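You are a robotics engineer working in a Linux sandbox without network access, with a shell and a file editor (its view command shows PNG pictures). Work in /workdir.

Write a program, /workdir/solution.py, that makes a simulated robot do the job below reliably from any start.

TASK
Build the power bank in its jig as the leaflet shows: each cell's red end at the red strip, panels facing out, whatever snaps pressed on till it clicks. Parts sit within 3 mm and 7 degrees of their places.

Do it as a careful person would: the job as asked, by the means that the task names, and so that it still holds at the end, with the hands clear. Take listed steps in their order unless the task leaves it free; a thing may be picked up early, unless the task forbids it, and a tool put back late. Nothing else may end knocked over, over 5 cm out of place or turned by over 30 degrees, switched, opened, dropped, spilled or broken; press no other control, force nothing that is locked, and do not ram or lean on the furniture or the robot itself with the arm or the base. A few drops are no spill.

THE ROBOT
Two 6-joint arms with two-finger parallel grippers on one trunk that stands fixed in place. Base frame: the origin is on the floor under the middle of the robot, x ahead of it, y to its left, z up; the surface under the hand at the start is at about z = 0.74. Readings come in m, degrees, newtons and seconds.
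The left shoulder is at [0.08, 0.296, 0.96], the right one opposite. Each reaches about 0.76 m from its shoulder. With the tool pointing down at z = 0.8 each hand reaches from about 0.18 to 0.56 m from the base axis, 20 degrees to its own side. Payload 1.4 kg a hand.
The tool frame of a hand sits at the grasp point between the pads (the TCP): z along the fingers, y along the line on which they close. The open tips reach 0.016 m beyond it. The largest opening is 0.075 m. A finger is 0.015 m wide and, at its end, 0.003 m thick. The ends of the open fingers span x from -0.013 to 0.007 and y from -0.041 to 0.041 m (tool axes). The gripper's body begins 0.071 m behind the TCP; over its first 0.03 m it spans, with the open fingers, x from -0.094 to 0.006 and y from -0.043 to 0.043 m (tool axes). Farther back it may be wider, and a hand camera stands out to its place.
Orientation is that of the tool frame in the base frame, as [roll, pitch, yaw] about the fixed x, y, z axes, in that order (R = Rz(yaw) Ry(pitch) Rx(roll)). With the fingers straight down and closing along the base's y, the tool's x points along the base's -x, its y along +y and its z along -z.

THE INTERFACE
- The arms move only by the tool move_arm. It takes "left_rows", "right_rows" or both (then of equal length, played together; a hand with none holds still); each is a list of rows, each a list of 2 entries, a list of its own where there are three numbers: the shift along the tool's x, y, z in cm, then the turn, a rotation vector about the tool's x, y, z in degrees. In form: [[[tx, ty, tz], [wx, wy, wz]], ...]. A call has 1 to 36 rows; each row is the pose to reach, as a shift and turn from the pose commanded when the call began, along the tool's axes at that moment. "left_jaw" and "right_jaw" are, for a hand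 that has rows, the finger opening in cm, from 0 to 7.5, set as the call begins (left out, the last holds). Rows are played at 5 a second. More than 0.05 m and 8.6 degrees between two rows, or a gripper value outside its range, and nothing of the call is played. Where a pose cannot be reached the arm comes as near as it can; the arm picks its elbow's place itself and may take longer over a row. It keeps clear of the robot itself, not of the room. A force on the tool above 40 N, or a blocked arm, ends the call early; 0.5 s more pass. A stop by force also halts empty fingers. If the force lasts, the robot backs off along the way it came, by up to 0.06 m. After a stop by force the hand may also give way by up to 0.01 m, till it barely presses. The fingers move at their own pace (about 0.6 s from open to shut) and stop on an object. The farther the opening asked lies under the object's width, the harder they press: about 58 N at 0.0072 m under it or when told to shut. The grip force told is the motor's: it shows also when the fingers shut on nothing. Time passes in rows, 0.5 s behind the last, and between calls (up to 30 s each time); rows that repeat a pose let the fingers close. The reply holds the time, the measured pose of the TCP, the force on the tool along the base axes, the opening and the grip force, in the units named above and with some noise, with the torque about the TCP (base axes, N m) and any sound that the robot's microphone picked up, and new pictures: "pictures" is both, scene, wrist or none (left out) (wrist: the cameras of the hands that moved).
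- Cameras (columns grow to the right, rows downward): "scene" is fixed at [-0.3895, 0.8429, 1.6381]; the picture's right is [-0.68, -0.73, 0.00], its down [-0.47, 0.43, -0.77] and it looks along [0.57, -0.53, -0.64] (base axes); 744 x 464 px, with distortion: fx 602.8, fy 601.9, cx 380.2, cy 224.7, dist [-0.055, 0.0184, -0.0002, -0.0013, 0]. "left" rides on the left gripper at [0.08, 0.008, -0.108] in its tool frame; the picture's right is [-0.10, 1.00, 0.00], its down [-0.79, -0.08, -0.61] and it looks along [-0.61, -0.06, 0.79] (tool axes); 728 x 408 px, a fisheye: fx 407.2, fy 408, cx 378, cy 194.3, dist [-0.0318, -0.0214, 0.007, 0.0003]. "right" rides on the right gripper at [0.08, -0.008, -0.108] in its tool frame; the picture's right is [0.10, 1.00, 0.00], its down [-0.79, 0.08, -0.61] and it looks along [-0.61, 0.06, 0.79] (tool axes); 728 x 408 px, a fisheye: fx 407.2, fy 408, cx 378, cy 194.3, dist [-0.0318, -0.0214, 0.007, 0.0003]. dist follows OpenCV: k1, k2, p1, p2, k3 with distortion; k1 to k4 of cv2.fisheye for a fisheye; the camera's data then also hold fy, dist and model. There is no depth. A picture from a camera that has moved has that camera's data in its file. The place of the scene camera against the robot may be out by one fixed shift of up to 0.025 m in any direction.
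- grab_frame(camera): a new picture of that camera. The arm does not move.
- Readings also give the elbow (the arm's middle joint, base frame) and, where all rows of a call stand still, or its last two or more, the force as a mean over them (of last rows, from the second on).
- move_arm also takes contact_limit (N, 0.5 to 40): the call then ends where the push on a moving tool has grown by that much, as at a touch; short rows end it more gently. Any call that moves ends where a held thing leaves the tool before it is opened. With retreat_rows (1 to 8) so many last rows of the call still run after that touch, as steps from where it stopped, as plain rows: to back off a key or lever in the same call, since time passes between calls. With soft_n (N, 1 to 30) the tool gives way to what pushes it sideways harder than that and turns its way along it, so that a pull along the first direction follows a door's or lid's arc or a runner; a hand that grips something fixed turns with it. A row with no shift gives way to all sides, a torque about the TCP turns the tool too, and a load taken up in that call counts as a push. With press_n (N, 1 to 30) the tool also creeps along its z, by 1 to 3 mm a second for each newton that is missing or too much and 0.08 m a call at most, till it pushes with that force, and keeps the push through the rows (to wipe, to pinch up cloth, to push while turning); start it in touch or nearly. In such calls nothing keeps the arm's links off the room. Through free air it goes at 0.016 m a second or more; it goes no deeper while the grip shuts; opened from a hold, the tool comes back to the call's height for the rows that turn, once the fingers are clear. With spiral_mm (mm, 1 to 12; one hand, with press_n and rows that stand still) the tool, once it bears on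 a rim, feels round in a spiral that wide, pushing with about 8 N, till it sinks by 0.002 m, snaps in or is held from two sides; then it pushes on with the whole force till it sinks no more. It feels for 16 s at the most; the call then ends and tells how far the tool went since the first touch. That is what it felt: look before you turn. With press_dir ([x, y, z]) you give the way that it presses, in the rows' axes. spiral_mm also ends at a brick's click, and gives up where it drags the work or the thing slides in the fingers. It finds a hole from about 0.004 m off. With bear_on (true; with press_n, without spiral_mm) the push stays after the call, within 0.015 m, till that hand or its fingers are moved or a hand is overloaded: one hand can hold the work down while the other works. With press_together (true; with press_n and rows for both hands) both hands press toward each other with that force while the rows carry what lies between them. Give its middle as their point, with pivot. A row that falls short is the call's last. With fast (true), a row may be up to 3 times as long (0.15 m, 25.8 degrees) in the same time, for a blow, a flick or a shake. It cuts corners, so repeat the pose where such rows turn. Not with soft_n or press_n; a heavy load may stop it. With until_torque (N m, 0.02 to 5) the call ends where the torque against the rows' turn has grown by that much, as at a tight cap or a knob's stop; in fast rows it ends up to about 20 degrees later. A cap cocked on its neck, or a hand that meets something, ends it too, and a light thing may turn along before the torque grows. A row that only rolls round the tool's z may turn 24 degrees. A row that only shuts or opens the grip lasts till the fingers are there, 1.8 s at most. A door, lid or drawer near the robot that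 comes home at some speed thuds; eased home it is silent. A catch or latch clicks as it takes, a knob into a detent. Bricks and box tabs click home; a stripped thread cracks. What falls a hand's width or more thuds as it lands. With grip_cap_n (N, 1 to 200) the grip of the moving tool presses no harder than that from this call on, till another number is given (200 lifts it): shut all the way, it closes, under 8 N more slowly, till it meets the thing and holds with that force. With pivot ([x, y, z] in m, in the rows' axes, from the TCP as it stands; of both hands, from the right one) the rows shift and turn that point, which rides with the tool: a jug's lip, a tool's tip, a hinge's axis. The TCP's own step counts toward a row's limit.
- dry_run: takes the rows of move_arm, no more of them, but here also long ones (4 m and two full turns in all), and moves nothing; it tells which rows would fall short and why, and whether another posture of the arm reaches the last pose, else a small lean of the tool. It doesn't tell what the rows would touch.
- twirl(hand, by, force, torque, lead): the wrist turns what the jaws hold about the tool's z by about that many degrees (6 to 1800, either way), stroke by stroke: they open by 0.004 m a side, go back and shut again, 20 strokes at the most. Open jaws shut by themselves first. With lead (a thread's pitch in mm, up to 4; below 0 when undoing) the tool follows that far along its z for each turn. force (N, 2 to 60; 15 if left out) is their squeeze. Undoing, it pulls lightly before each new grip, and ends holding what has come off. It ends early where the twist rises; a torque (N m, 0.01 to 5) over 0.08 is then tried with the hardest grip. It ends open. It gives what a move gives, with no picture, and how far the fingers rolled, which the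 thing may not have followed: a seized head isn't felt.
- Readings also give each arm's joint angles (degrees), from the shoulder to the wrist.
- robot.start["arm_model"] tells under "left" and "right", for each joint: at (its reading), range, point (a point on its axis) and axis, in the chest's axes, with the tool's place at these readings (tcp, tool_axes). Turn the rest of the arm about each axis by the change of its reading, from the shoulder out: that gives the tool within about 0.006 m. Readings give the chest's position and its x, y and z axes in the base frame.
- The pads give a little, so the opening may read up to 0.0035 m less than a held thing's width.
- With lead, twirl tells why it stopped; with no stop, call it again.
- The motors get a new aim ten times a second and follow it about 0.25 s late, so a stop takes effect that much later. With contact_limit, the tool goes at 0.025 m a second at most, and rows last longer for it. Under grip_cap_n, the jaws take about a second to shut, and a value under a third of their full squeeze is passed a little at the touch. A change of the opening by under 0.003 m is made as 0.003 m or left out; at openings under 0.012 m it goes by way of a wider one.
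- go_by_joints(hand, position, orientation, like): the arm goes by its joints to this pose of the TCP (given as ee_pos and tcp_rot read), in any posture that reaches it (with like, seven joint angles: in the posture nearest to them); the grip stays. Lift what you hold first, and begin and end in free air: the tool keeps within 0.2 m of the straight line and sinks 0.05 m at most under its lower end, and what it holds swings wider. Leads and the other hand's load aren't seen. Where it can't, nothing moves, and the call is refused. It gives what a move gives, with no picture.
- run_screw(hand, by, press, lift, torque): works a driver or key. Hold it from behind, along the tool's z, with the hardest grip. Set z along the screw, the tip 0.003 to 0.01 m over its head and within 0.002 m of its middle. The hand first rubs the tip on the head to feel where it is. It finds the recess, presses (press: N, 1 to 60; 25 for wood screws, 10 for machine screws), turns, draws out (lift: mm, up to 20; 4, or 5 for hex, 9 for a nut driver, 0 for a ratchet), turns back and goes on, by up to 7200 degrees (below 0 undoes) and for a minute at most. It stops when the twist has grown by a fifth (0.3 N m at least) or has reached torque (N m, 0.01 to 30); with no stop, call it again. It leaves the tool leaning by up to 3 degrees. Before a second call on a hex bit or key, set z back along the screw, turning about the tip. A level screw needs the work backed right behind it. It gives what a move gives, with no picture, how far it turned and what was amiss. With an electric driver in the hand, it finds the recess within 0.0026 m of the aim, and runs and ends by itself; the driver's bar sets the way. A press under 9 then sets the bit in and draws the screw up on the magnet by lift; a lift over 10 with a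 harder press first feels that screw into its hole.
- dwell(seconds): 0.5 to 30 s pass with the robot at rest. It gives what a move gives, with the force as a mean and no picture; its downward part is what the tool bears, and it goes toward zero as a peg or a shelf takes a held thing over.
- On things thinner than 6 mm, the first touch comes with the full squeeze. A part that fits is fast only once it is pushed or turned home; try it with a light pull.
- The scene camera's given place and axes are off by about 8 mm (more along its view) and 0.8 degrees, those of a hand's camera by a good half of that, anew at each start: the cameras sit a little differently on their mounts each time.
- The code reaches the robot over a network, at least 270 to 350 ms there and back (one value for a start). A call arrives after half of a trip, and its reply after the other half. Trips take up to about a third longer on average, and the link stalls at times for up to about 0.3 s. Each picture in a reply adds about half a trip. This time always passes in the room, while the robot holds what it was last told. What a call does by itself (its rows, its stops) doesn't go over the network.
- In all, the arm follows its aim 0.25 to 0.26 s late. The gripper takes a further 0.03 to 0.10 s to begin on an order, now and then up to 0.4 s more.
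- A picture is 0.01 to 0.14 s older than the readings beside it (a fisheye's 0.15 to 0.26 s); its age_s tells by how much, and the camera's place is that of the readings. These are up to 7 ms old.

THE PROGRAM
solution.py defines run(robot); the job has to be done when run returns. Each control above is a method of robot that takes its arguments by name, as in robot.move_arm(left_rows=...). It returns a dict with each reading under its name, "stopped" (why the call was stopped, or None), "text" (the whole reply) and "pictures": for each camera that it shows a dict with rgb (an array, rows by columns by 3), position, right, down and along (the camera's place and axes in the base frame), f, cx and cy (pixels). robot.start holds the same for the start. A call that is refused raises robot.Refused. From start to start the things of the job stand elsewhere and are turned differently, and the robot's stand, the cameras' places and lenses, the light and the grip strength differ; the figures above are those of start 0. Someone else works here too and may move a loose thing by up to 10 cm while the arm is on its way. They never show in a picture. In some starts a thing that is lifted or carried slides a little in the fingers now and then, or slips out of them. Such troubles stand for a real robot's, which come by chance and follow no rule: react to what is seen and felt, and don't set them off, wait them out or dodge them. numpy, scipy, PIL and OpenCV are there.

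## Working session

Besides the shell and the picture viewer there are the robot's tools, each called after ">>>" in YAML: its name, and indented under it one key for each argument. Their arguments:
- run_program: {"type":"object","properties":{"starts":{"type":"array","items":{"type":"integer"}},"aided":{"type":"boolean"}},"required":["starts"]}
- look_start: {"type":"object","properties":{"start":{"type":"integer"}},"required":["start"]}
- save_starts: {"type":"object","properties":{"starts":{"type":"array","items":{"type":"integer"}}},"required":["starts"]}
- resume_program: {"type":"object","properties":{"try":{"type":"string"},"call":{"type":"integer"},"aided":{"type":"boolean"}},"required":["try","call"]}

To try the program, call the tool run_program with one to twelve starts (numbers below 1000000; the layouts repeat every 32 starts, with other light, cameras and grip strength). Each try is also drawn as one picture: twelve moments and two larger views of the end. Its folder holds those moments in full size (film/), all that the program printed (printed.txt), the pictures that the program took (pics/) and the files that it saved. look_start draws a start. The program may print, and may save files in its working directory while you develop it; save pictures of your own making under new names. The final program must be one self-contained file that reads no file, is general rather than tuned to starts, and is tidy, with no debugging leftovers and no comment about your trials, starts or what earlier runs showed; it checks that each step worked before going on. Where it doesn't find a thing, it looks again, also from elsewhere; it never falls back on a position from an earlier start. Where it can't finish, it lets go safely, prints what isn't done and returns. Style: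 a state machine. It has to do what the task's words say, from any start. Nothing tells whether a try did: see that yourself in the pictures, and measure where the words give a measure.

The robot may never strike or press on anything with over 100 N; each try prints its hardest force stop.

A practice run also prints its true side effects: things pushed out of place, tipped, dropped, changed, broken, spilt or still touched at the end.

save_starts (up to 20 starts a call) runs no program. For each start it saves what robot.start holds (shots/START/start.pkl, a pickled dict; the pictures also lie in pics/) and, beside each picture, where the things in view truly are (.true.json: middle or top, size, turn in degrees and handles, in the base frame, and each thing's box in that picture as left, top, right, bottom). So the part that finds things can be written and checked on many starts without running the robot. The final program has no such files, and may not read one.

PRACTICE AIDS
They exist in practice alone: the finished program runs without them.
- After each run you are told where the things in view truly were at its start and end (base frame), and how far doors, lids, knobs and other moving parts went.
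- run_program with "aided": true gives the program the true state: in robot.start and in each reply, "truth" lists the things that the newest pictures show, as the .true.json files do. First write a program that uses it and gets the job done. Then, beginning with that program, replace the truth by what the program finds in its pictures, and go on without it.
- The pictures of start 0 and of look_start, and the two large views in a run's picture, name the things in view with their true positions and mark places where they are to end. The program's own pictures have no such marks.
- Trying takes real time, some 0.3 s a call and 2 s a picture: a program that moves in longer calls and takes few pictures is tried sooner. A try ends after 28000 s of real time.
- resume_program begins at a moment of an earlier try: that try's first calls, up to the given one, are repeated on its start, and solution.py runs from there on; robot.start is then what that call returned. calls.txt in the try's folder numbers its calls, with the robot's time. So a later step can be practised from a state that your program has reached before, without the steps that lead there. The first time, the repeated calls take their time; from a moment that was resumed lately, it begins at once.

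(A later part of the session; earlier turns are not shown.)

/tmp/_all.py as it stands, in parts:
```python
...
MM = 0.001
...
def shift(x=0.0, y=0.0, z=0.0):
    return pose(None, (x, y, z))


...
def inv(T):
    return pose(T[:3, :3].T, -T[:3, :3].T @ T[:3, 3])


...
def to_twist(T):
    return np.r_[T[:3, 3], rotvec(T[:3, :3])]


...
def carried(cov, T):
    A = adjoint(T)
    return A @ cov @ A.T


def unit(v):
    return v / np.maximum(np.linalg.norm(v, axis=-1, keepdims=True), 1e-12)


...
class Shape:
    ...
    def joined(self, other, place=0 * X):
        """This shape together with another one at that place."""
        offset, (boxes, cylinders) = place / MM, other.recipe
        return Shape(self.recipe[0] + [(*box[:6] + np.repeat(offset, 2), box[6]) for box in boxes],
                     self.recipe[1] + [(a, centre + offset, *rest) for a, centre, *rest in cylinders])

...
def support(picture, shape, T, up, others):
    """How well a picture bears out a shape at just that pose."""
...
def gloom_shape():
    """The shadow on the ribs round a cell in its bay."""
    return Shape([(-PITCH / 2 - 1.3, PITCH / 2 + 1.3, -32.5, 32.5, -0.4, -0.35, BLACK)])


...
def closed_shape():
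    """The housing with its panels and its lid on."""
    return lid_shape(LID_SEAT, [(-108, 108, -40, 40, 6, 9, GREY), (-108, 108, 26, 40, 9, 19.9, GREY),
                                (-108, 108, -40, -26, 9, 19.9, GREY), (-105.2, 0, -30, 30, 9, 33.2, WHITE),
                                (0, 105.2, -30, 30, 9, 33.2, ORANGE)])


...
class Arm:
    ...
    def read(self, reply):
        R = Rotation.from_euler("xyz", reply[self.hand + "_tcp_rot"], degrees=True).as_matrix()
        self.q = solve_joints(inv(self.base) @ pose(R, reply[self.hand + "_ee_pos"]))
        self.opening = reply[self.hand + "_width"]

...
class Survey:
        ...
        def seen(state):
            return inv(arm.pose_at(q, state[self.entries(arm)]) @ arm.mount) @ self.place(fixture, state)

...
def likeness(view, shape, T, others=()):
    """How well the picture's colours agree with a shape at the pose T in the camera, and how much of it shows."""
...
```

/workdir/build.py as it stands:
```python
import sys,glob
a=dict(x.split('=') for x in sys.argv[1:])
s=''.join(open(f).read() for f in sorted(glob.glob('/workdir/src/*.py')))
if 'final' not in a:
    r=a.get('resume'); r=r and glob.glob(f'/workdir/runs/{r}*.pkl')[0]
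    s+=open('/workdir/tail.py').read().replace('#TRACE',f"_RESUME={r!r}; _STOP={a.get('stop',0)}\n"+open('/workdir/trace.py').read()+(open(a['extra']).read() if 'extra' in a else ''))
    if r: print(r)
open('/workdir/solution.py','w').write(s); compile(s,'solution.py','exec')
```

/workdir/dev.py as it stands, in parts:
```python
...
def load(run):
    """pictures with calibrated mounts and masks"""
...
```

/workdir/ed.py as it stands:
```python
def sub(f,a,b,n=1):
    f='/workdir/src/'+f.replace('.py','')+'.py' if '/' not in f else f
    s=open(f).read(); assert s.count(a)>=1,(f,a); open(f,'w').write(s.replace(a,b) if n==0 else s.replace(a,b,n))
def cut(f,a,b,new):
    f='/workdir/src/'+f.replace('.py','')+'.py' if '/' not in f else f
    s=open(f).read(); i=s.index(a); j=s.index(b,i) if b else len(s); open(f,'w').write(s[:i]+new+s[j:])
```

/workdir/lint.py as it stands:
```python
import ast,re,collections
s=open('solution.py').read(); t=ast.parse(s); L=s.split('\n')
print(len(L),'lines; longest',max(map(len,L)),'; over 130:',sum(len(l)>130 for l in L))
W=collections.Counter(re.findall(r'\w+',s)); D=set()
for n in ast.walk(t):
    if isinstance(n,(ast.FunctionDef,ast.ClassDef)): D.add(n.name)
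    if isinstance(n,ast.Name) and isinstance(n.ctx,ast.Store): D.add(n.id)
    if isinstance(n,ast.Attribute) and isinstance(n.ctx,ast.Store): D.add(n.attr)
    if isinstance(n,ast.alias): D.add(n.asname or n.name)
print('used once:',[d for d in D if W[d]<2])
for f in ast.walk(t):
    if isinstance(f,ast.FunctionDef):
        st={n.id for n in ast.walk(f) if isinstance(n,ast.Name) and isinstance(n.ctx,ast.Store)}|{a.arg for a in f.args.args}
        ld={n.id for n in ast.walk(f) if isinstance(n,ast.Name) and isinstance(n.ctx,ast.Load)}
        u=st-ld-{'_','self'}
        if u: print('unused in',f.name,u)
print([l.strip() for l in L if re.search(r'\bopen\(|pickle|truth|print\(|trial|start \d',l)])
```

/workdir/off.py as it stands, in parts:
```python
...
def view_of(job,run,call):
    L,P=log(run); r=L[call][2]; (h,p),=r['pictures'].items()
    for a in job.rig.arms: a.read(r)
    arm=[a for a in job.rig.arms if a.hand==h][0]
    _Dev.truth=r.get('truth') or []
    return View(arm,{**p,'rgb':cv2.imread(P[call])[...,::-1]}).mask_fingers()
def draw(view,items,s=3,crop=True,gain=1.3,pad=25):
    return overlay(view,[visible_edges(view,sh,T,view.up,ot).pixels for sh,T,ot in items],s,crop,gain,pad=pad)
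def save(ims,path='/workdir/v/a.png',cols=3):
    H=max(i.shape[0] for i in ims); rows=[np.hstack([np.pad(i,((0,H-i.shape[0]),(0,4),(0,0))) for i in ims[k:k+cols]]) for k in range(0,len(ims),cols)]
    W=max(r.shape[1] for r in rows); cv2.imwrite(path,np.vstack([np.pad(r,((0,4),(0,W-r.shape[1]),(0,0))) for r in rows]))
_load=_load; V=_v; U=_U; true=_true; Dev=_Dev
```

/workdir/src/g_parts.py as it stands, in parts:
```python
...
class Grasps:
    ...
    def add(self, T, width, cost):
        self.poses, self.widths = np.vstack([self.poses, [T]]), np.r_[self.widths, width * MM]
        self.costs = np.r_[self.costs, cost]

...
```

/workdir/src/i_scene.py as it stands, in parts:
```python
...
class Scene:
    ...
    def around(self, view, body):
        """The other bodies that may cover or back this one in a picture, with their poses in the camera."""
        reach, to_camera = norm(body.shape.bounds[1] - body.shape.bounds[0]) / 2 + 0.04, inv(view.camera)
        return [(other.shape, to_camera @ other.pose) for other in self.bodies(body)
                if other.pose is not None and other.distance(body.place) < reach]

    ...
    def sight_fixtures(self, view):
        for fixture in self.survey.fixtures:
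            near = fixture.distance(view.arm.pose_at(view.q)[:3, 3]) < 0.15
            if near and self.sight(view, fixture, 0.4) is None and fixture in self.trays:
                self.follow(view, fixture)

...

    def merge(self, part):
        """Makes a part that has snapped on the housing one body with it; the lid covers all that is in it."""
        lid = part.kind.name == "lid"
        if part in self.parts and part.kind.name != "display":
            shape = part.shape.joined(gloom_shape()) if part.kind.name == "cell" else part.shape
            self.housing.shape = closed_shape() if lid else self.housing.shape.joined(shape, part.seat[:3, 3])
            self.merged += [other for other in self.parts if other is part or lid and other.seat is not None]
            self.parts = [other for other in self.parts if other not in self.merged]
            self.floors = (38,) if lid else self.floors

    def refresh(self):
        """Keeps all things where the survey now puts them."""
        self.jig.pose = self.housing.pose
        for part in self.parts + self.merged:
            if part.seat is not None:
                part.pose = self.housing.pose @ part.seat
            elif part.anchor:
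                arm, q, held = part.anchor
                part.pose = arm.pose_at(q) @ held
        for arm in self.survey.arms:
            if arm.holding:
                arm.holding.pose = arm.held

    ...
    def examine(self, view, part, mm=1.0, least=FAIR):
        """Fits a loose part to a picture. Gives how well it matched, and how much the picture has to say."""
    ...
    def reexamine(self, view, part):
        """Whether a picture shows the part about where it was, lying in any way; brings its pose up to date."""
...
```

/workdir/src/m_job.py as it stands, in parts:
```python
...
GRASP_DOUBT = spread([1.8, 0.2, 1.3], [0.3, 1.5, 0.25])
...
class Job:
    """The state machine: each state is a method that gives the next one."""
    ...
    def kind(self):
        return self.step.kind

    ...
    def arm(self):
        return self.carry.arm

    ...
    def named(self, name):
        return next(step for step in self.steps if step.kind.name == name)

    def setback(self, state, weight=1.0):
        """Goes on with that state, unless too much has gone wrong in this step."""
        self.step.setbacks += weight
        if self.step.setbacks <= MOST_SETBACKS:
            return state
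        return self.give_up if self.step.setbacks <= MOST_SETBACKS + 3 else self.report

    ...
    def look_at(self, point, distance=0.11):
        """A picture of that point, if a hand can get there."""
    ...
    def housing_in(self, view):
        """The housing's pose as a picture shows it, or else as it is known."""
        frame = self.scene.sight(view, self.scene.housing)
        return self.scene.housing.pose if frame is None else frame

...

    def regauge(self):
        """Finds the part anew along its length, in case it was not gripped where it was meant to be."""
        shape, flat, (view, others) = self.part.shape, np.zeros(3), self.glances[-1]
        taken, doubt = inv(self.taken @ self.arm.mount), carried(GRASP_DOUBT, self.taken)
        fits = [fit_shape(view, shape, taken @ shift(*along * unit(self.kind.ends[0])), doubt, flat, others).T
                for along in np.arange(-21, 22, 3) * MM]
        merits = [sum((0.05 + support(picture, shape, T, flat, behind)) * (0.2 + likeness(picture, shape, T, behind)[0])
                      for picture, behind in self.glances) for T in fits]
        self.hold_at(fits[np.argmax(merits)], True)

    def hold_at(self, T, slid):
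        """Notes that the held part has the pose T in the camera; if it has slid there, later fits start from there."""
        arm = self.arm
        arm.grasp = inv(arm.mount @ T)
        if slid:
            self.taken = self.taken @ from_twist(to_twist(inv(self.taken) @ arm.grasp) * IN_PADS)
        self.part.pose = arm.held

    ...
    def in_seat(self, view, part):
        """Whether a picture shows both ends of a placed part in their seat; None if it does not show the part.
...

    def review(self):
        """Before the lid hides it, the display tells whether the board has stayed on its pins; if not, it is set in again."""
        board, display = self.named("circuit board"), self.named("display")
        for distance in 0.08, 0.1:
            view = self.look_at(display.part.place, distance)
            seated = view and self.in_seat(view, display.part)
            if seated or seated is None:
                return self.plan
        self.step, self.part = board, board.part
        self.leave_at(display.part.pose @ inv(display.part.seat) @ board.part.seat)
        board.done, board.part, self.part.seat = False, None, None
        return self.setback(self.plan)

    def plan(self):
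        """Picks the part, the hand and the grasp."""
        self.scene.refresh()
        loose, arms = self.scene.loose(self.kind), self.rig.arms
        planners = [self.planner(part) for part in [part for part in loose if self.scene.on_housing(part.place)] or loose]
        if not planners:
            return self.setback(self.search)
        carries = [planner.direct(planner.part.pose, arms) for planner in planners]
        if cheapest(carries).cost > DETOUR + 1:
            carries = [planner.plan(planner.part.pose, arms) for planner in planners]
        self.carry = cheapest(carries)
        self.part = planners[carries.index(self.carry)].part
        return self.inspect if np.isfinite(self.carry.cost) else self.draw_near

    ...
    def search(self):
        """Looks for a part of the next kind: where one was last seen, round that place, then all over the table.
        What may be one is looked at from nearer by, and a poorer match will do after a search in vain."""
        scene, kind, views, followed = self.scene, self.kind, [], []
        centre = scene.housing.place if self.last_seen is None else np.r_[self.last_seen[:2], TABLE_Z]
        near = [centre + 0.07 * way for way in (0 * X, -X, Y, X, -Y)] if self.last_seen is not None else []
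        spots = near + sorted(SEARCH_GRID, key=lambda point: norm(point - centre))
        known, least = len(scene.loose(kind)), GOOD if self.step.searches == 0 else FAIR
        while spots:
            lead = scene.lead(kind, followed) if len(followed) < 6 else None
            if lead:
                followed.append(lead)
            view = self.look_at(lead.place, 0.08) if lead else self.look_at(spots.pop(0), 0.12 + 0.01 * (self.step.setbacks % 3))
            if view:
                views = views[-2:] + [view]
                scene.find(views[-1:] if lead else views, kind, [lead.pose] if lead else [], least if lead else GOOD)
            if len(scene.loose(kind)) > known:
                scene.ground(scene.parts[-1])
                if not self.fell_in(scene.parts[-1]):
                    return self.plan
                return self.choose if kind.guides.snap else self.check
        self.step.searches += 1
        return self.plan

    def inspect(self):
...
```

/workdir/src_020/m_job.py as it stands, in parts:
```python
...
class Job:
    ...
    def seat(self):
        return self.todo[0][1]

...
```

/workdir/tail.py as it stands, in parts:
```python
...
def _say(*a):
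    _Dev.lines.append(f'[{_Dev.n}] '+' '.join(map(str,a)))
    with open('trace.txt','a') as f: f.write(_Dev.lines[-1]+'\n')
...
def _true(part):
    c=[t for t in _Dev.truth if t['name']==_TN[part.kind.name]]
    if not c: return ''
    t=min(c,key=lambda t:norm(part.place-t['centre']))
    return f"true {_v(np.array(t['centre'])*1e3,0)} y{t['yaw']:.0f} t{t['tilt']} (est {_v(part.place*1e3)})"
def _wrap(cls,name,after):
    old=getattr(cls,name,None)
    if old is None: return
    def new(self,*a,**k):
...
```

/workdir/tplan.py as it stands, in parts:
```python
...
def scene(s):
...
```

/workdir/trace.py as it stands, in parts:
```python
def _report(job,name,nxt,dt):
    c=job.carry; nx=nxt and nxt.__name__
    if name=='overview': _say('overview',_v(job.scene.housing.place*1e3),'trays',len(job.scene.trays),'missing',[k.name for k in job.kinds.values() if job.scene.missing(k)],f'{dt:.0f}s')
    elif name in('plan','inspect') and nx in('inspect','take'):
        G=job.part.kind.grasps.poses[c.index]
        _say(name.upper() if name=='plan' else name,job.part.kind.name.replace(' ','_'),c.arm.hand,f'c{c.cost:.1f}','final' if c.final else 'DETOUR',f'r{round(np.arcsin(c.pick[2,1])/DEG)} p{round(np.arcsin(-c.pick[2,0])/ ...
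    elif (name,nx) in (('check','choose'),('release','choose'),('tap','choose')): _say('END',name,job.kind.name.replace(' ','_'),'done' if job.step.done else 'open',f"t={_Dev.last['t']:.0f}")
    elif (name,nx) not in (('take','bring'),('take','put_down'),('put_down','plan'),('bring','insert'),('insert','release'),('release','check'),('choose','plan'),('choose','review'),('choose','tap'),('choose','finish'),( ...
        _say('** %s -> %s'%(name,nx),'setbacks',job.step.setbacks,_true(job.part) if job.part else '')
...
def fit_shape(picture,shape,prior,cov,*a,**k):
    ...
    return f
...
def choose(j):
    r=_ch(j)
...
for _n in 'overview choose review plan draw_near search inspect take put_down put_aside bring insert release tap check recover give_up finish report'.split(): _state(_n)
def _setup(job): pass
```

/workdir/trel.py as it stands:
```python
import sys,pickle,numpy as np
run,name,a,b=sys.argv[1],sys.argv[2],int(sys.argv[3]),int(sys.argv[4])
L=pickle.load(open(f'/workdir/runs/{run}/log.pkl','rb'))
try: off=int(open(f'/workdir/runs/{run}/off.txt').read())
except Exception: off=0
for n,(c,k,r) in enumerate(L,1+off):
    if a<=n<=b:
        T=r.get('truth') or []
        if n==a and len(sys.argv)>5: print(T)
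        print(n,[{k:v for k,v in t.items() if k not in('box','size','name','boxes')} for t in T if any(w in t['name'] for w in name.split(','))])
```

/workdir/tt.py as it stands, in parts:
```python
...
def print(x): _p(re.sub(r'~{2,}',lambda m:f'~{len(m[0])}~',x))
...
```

```bash
cd /workdir; echo 553 > runs/039_start149/off.txt; python3 tt.py 039_start149 | cut -c1-200 | head -20; head -30 runs/039_start149/trace.txt | cut -c1-200
```

```text
== 039_start149
see0.61[5.8 -1.8 5.4] see0.56[5.8 -1.8 5.5] [557] ** review -> plan setbacks 2.0 true 521 7 760 y-90 t12 
[561] ** inspect -> search setbacks 3.0
[626] ** search -> plan setbacks 3.0
[626] ** plan -> search setbacks 4.0
[694] ** search -> plan setbacks 4.0
[694] ** plan -> search setbacks 5.0
[763] ** search -> plan setbacks 5.0
[763] ** plan -> search setbacks 6.0
[831] ** search -> plan setbacks 6.0
[831] ** plan -> search setbacks 7.0
[899] ** search -> plan setbacks 7.0
[899] ** plan -> search setbacks 8.0
[968] ** search -> plan setbacks 8.0
[968] ** plan -> search setbacks 9.0
[1037] ** search -> plan setbacks 9.0
[1037] ** plan -> search setbacks 10.0
[1105] ** search -> plan setbacks 10.0
[1105] ** plan -> give_up setbacks 11.0
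[1105] ** give_up -> finish setbacks 11.0
[555]     fit housing 0.45 n900 d -0.1 -0.5 0.5 -0.0 0.3 -0.0
[555]     fit housing 0.45 n900 d -0.1 -0.4 0.5 -0.0 0.3 -0.0
[555]   in_seat 0.61 0.85 d 5.8 -1.8 5.4 1.0 10.0 -0.4 true 521 14 768 y90 t12 (est 518.1 13.3 769.8)
[557]     fit housing 0.46 n900 d -0.6 -0.5 0.7 -0.0 0.3 0.1
[557]     fit housing 0.45 n900 d -0.5 -0.5 0.7 0.0 0.3 0.1
[557]   in_seat 0.56 0.86 d 5.8 -1.8 5.5 1.1 10.5 -0.4 true 521 14 768 y90 t12 (est 518.1 13.7 770.1)
[557] ** review -> plan setbacks 2.0 true 521 7 760 y-90 t12 (est 518.2 6.0 762.2)
[557] PLAN circuit_board left c3.7 final r6 p24 at 1 0 16 open 42.4 t=1195 1s
[559]     fit housing 0.51 n221 d -1.8 0.5 0.2 -0.3 0.2 -0.1
[559]     fit tray 0.61 n900 d -1.3 -1.2 -0.2 -0.2 0.1 0.1
[561]     fit housing 0.45 n900 d -0.7 -0.8 0.4 -0.0 0.2 0.1
[561]     fit tray 0.64 n900 d 0.1 -2.5 0.3 -0.3 0.1 -0.0
[561] ** inspect -> search setbacks 3.0 
[563]     fit housing 0.45 n900 d -0.0 -0.6 0.2 0.0 0.1 0.0
[563]     fit tray 0.66 n900 d 0.6 -2.4 0.6 -0.3 0.0 -0.1
[565]     fit housing 0.40 n900 d -0.2 -0.4 0.7 0.1 0.2 0.1
[565]     fit tray 0.63 n900 d 0.7 -1.9 0.6 -0.0 0.1 -0.0
[567]     fit housing 0.41 n900 d -1.4 -0.2 -0.1 -0.1 0.0 0.2
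[567]     fit tray 0.66 n900 d -0.8 -0.7 0.8 -0.2 -0.1 0.1
[569]     fit housing 0.43 n900 d -1.8 0.4 0.2 0.2 0.1 0.3
[572]     fit housing 0.48 n807 d -0.6 -1.0 0.4 -0.6 0.3 -0.1
[575]     fit housing 0.50 n900 d -0.7 0.5 0.4 0.2 0.1 0.0
[575]     fit tray 0.62 n828 d -0.3 -2.0 1.6 -0.3 0.1 -0.1
[578]     fit housing 0.37 n900 d -0.8 -0.6 0.3 -0.1 0.1 0.2
[580]     fit housing 0.48 n691 d -2.9 -0.2 0.2 -0.3 0.2 0.2
[583]     fit housing 0.53 n900 d -3.0 0.4 1.0 0.4 0.2 0.4
[583]     fit tray 0.56 n900 d -1.3 -0.1 0.7 0.2 0.0 0.1
[585]     fit housing 0.51 n587 d -0.3 0.6 -0.4 -0.2 0.3 0.1
[585]     fit tray 0.67 n450 d 1.2 -1.0 0.0 0.2 0.0 -0.0
[588]     fit housing 0.41 n863 d 0.6 0.0 -0.3 0.2 -0.0 -0.1
```

```bash
cd /workdir && cat > e1.py <<'E'
from ed import *
cut('i_scene','    def merge(self, part):','    def refresh(self):','''    def merge(self, part):
        """Makes a part that has snapped on one body with the board or the housing; the lid covers all that is in it."""
        name = part.kind.name
        if part not in self.parts:
            return
        if name == "display":
            board = next(other for other in self.parts if other.kind.name == "circuit board")
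            board.shape = board.shape.joined(part.shape, part.seat[:3, 3] - board.seat[:3, 3])
        elif name == "lid":
            self.housing.shape, self.floors = closed_shape(), (38,)
        else:
            shape = part.shape.joined(gloom_shape()) if name == "cell" else part.shape
            self.housing.shape = self.housing.shape.joined(shape, part.seat[:3, 3])
        self.merged += [other for other in self.parts if other is part or name == "lid" and other.seat is not None]
        self.parts = [other for other in self.parts if other not in self.merged]

''')
cut('m_job','    def review(self):','    def plan(self):','''    def review(self):
        """Looks whether the board has stayed on its pins, before the lid hides it; if not, it is set in again."""
        step = self.named("circuit board")
        for distance in 0.08, 0.1:
            view = self.look_at(step.part.place, distance)
            seated = view and self.in_seat(view, step.part)
            if seated or seated is None:
                return self.plan
        self.step, step.done = step, False
        step.part.seat = step.part = None
        return self.setback(self.plan)

''')
sub('m_job',"""        self.step.searches += 1
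        return self.plan
""","""        self.step.searches += 1
        return self.setback(self.plan, 2)
""")
E
python3 e1.py; python3 - <<'E'
s=open('/workdir/trace.py').read()
s=s.replace("def _setup(job): pass","""_se=Job.search
def search(j): return j.finish if j.step.searches>=1 else _se(j)
Job.search=search
def _setup(job): pass""")
open('/workdir/trace.py','w').write(s)
E
cat > t.py <<'E'
from off import *
import off
run='039_start149'
job=off._load('/workdir/runs/038_start149/st/0553_choose.pkl'); job.choose()
b=job.named('circuit board').part
ims=[]
for n in 555,557:
    view=view_of(job,run,n); seat=job.housing_in(view)@b.seat
    print(job.in_seat(view,b),V(to_twist(inv(seat)@b.pose)*U),true(b))
    ims.append(draw(view,[(b.shape,inv(view.camera)@b.pose,job.scene.around(view,b))],s=3))
b.seat=None
for n in 559,561:
    keep=b.pose,b.cov,b.anchor
    view=view_of(job,run,n); job.scene.sight_fixtures(view); print(job.scene.examine(view,b,2)); b.pose,b.cov,b.anchor=keep;  print(job.scene.reexamine(view,b),true(b))
    ims.append(draw(view,[(b.shape,inv(view.camera)@b.pose,job.scene.around(view,b))],s=3))
save(ims,cols=4)
E
python3 t.py
```

```text
False 4.7 -0.5 2.3 1.0 11.7 -0.3 true 521 7 760 y-90 t12 (est 519.3 5.5 760.3)
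False 4.6 -0.9 2.8 1.1 11.7 -0.1 true 521 7 760 y-90 t12 (est 519.0 6.0 761.1)
(np.float64(0.3459770377486151), np.float64(0.47648902821316613))
False true 521 7 760 y-90 t12 (est 519.0 6.0 761.1)
(np.float64(0.4680798154692619), np.float64(0.6313863605054723))
True true 521 7 760 y-90 t12 (est 519.0 6.1 760.7)
```

View /workdir/v/a.png

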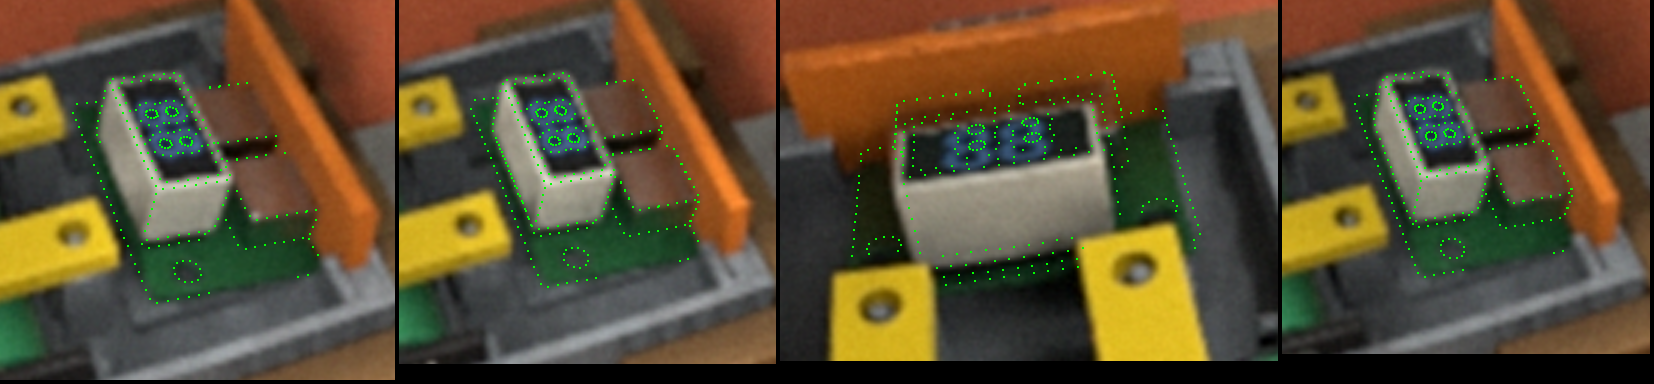

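```bash
cd /workdir && python3 build.py resume=038_start149/st/0553_choose
```

```text
/workdir/runs/038_start149/st/0553_choose.pkl
```

>>> resume_program:
  try: "038_start149"
  call: 553
  aided: true

```text
start 149: the program ran to its end; ended at 1505 s after 123 calls; force stops 0; side effects: none; picture: runs/040_start149/film.png
truly, at the start (base frame, m): black contact strip middle [0.591, 0.406, 0.757], turned -91.0 degrees; red contact strip middle [0.637, 0.405, 0.757], turned -91.0 degrees; white lamp panel middle [0.459, -0.148, 0.76], turned -95.0 degrees; orange port panel middle [0.455, -0.197, 0.76], turned -95.0 degrees; green circuit board middle [0.449, -0.262, 0.761], turned -95.0 degrees; green cell middle [0.429, 0.483, 0.749], turned 56.0 degrees; green cell middle [0.279, 0.456, 0.749], turned 12.0 degrees; green cell middle [0.528, 0.439, 0.76], turned 103.0 degrees; green cell middle [0.417, 0.232, 0.749], turned 138.0 degrees; green cell middle [0.459, 0.292, 0.754], turned 85.0 degrees; green cell middle [0.5, 0.251, 0.749], turned 86.0 degrees; charge display middle [0.571, -0.092, 0.747], turned 61.0 degrees; yellow cell bar middle [0.524, -0.274, 0.758], turned -95.0 degrees; yellow cell bar middle [0.572, -0.278, 0.758], turned -95.0 degrees; power bank lid middle [0.739, 0.043, 0.762], turned -92.0 degrees; red lamp button middle [0.352, 0.125, 0.745], turned 81.0 degrees
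truly, at the end (base frame, m): white lamp panel middle [0.523, 0.192, 0.761], turned -90.0 degrees; orange port panel middle [0.523, -0.014, 0.761], turned -90.0 degrees; power bank lid middle [0.523, 0.089, 0.782], turned -90.0 degrees; red lamp button middle [0.522, 0.167, 0.783], turned -147.0 degrees; cell board middle [0.57, 0.406, 0.747], turned -91.0 degrees; kit board middle [0.501, -0.272, 0.748], turned -95.0 degrees
The power bank is built.
```

```bash
cd /workdir; echo 553 > runs/040_start149/off.txt; python3 tt.py 040_start149 | cut -c1-260 | head -20; python3 trel.py 040_start149 'circuit,display' 556 640 | cut -c1-250 | awk 'NR%8==0'; python3 - <<'E'
import pickle
L=pickle.load(open('/workdir/runs/040_start149/log.pkl','rb'))
print(L[-1][2]['wall']-L[0][2]['wall'])
E
```

```text
== 040_start149
see0.49[4.6 -0.7 2.5] see0.47[4.5 -0.7 2.6] [557] ** review -> plan setbacks 2.0 true 538 109 770 y-90 t0 
[559]circuit l c2.6 r0 p23: 1.9,1.1,5.1/5.5 ~6~-0.8,0.9,1.1/0.9 IN see0.48[-1.7 1.1 -0.6] done t=1248
see0.62[-0.1 0.1 0.9] [585] ** review -> plan setbacks 0.0 true 523 11 758 y-90 t0 
[595]lid l c9.6 r45 p19: [605] ** take -> put_aside setbacks 0.5 true 699 47 776 y-92 t3 
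[605] ** put_aside -> put_down setbacks 0.5 true 699 47 776 y-92 t3 
[614]lid l c0.1 r0 p-7: m? m? 0.8,1.6,1.9/1.7 ~2.2,0.8,2.0/1.4 IN s SNAP done t=1403
[644]button l c0.6 r0 p0: 3.8,1.9,3.2 ~9~-1.1,-1.2,0.4/0.4 IN open t=1486
s SNAP button 
563 [{'centre': [0.521, 0.007, 0.76], 'yaw': -90.0, 'tilt': 12, 'foot_top_z': [0.752, 0.769]}, {'centre': [0.521, 0.014, 0.768], 'yaw': 90.0, 'tilt': 12, 'foot_top_z': [0.76, 0.777]}]
571 [{'centre': [0.522, 0.009, 0.769], 'yaw': -90.0, 'tilt': 1, 'foot_top_z': [0.763, 0.774]}, {'centre': [0.522, 0.018, 0.775], 'yaw': 90.0, 'tilt': 1, 'foot_top_z': [0.767, 0.782]}]
579 [{'centre': [0.523, 0.011, 0.759], 'yaw': -90.0, 'tilt': 1, 'foot_top_z': [0.754, 0.765]}, {'centre': [0.523, 0.02, 0.766], 'yaw': 90.0, 'tilt': 1, 'foot_top_z': [0.758, 0.773]}]
587 [{'centre': [0.523, 0.011, 0.758], 'yaw': -90.0, 'tilt': 0, 'foot_top_z': [0.753, 0.763]}, {'centre': [0.523, 0.02, 0.764], 'yaw': 90.0, 'tilt': 0, 'foot_top_z': [0.757, 0.771]}]
595 [{'centre': [0.523, 0.011, 0.758], 'yaw': -90.0, 'tilt': 0, 'foot_top_z': [0.753, 0.763]}, {'centre': [0.523, 0.02, 0.764], 'yaw': 90.0, 'tilt': 0, 'foot_top_z': [0.757, 0.771]}]
603 [{'centre': [0.523, 0.011, 0.758], 'yaw': -90.0, 'tilt': 0, 'foot_top_z': [0.753, 0.763]}, {'centre': [0.523, 0.02, 0.764], 'yaw': 90.0, 'tilt': 0, 'foot_top_z': [0.757, 0.771]}]
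611 [{'centre': [0.523, 0.011, 0.758], 'yaw': -90.0, 'tilt': 0, 'foot_top_z': [0.753, 0.763]}, {'centre': [0.523, 0.02, 0.764], 'yaw': 90.0, 'tilt': 0, 'foot_top_z': [0.757, 0.771]}]
619 [{'centre': [0.523, 0.011, 0.758], 'yaw': -90.0, 'tilt': 0, 'foot_top_z': [0.753, 0.763]}, {'centre': [0.523, 0.02, 0.764], 'yaw': 90.0, 'tilt': 0, 'foot_top_z': [0.757, 0.771]}]
627 [{'centre': [0.523, 0.011, 0.758], 'yaw': -90.0, 'tilt': 0, 'foot_top_z': [0.753, 0.763]}, {'centre': [0.523, 0.02, 0.764], 'yaw': 90.0, 'tilt': 0, 'foot_top_z': [0.757, 0.771]}]
635 [{'centre': [0.523, 0.01, 0.758], 'yaw': -90.0, 'tilt': 0, 'foot_top_z': [0.753, 0.763]}, {'centre': [0.523, 0.019, 0.764], 'yaw': 90.0, 'tilt': 0, 'foot_top_z': [0.757, 0.771]}]
596.8946309089661
```

```bash
cd /workdir && cat > t.py <<'E'
from off import *
import off,collections
from multiprocessing import Pool
def one(run):
    out=[]; seen=set()
    for f in sorted(glob.glob(f'/workdir/runs/{run}/st/*_insert.pkl')):
        job=off._load(f)
        if job.kind.stands or job.kind.name in seen: continue
        seen.add(job.kind.name)
        g=job.arm.grasp; t=time.time(); job.regauge()
        out.append((job.kind.name,run[:3]+':'+run[9:],to_twist(g@inv(job.arm.grasp))*U,time.time()-t))
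    return out
if __name__=='__main__':
    runs=[os.path.basename(r) for p in('036_*','038_*') for r in sorted(glob.glob('/workdir/runs/'+p))]
    by=collections.defaultdict(list)
    with Pool(2) as pool:
        for o in pool.imap(one,runs):
            for k,*r in o: by[k].append(r)
    for k,v in by.items():
        print(k,len(v),'t',round(max(r[2] for r in v),1),' ; '.join(f'{r[0]} {V(r[1][:3],0)}' for r in v if abs(r[1][:3]).max()>2.5))
E
OMP_NUM_THREADS=1 python3 t.py
```

```text
red strip 24 t 1.3 036:66 14 -0 2 ; 036:67 5 -0 0 ; 036:88 12 -0 -0 ; 036:91 -4 0 0 ; 036:92 6 -0 0 ; 036:94 4 -0 0 ; 038:1003 -9 0 0 ; 038:1007 15 -0 -0 ; 038:128 -18 -0 -0 ; 038:129 3 -0 -0 ; 038:132 3 -0 0 ; 038:133 3 -0 -0 ; 038:134 -21 -0 0 ; 038:135 3 0 -0 ; 038:149 3 -0 0
black strip 24 t 1.3 036:66 -10 0 1 ; 036:67 21 -0 -0 ; 036:74 16 0 0 ; 036:81 -9 -0 0 ; 036:88 -21 0 0 ; 036:89 12 -0 -0 ; 036:91 21 0 1 ; 036:92 9 -0 -0 ; 036:94 7 -0 1 ; 036:95 5 0 -0 ; 038:1003 6 0 -0 ; 038:1007 -9 -0 0 ; 038:128 -15 -0 0 ; 038:129 19 -0 -0 ; 038:132 20 -0 -0 ; 038:134 6 0 -0 ; 038:135 15 -0 -0 ; 038:148 15 -0 -0 ; 038:149 19 -0 -0 ; 038:151 21 0 0
lamp panel 24 t 2.7 036:81 -0 3 -2 ; 036:95 -0 3 -0 ; 038:1003 -0 3 2 ; 038:1007 -0 3 1 ; 038:132 0 5 -1 ; 038:148 -0 3 1
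port panel 24 t 2.3 036:74 0 3 1 ; 036:90 -0 4 -1 ; 038:135 -0 14 -1 ; 038:149 -0 3 -1
```

```bash
cd /workdir && cat > t.py <<'E'
from off import *
import off,collections
from multiprocessing import Pool
def one(run):
    out=[]; seen=collections.Counter()
    for f in sorted(glob.glob(f'/workdir/runs/{run}/st/*_insert.pkl')):
        self=off._load(f)
        if self.kind.stands or seen[self.kind.name]>3: continue
        seen[self.kind.name]+=1
        shape, flat, (view, others) = self.part.shape, np.zeros(3), self.glances[-1]
        taken, doubt = inv(self.taken @ self.arm.mount), carried(GRASP_DOUBT, self.taken)
        fits = [inv(self.arm.grasp@self.arm.mount)]+[fit_shape(view, shape, taken @ shift(*along * unit(self.kind.ends[0])), doubt, flat, others).T
                for along in np.arange(-21, 22, 3) * MM]
        merits = [sum((0.05 + support(picture, shape, T, flat, behind)) * (0.2 + likeness(picture, shape, T, behind)[0])
                      for picture, behind in self.glances) for T in fits]
        b=np.argmax(merits)
        out.append((self.kind.name,run[:3]+':'+run[9:],to_twist(inv(fits[0])@fits[b])*U,merits[b]/merits[0]))
    return out
if __name__=='__main__':
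    runs=[os.path.basename(r) for p in('036_*','038_*') for r in sorted(glob.glob('/workdir/runs/'+p))]
    by=collections.defaultdict(list)
    with Pool(2) as pool:
        for o in pool.imap(one,runs):
            for k,*r in o: by[k].append(r)
    for k,v in by.items():
        print(k,len(v),' ; '.join(f'{r[0]} {V(r[1][:3],0)} x{r[2]:.2f}' for r in v if abs(r[1][:3]).max()>2.5 and r[2]>1.3))
E
OMP_NUM_THREADS=1 python3 t.py
```

```text
red strip 25 
black strip 24 
lamp panel 25 
port panel 27 038:135 -0 14 -1 x1.98 ; 038:135 -0 16 -2 x1.92 ; 038:135 -0 14 -1 x1.74 ; 038:135 -0 15 -2 x1.94
```

```bash
cd /workdir && cat > e1.py <<'E'
from ed import *
cut('m_job','    def regauge(self):','    def hold_at(self','''    def regauge(self):
        """Finds the part anew along its length, in case it was clearly not gripped where it was meant to be."""
        arm, shape, flat, (view, others) = self.arm, self.part.shape, np.zeros(3), self.glances[-1]
        taken, doubt, along = inv(self.taken @ arm.mount), carried(GRASP_DOUBT, self.taken), unit(self.kind.ends[0])
        poses = [inv(arm.grasp @ arm.mount)]
        poses += [fit_shape(view, shape, taken @ shift(*along * mm * MM), doubt, flat, others).T for mm in range(-21, 22, 3)]
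        merits = [sum((0.05 + support(picture, shape, T, flat, behind)) * (0.2 + likeness(picture, shape, T, behind)[0])
                      for picture, behind in self.glances) for T in poses]
        if max(merits) > 1.4 * merits[0]:
            self.hold_at(poses[np.argmax(merits)], True)

''')
E
python3 e1.py; python3 build.py final=1; python3 lint.py; python3 - <<'E'
s=open('/workdir/trace.py').read()
s=s.replace("_se=Job.search","""_wrap(Job,'snapped_on',lambda j,r:j.kind.guides.snap and _say('  eased',r))
_wrap(Job,'regauge',lambda j,r:_say('** regauge',_true(j.part)))
_se=Job.search""")
s=s.replace("('choose','review'),","('choose','review'),('review','plan'),")
open('/workdir/trace.py','w').write(s)
E
python3 build.py; rm -rf src_041; cp -r src src_041; rm -rf runs/039_start149/pics
```

```text
2666 lines; longest 130 ; over 130: 0
used once: []
['print("Not done: " + ", ".join(left) if left else "The power bank is built.")']
```

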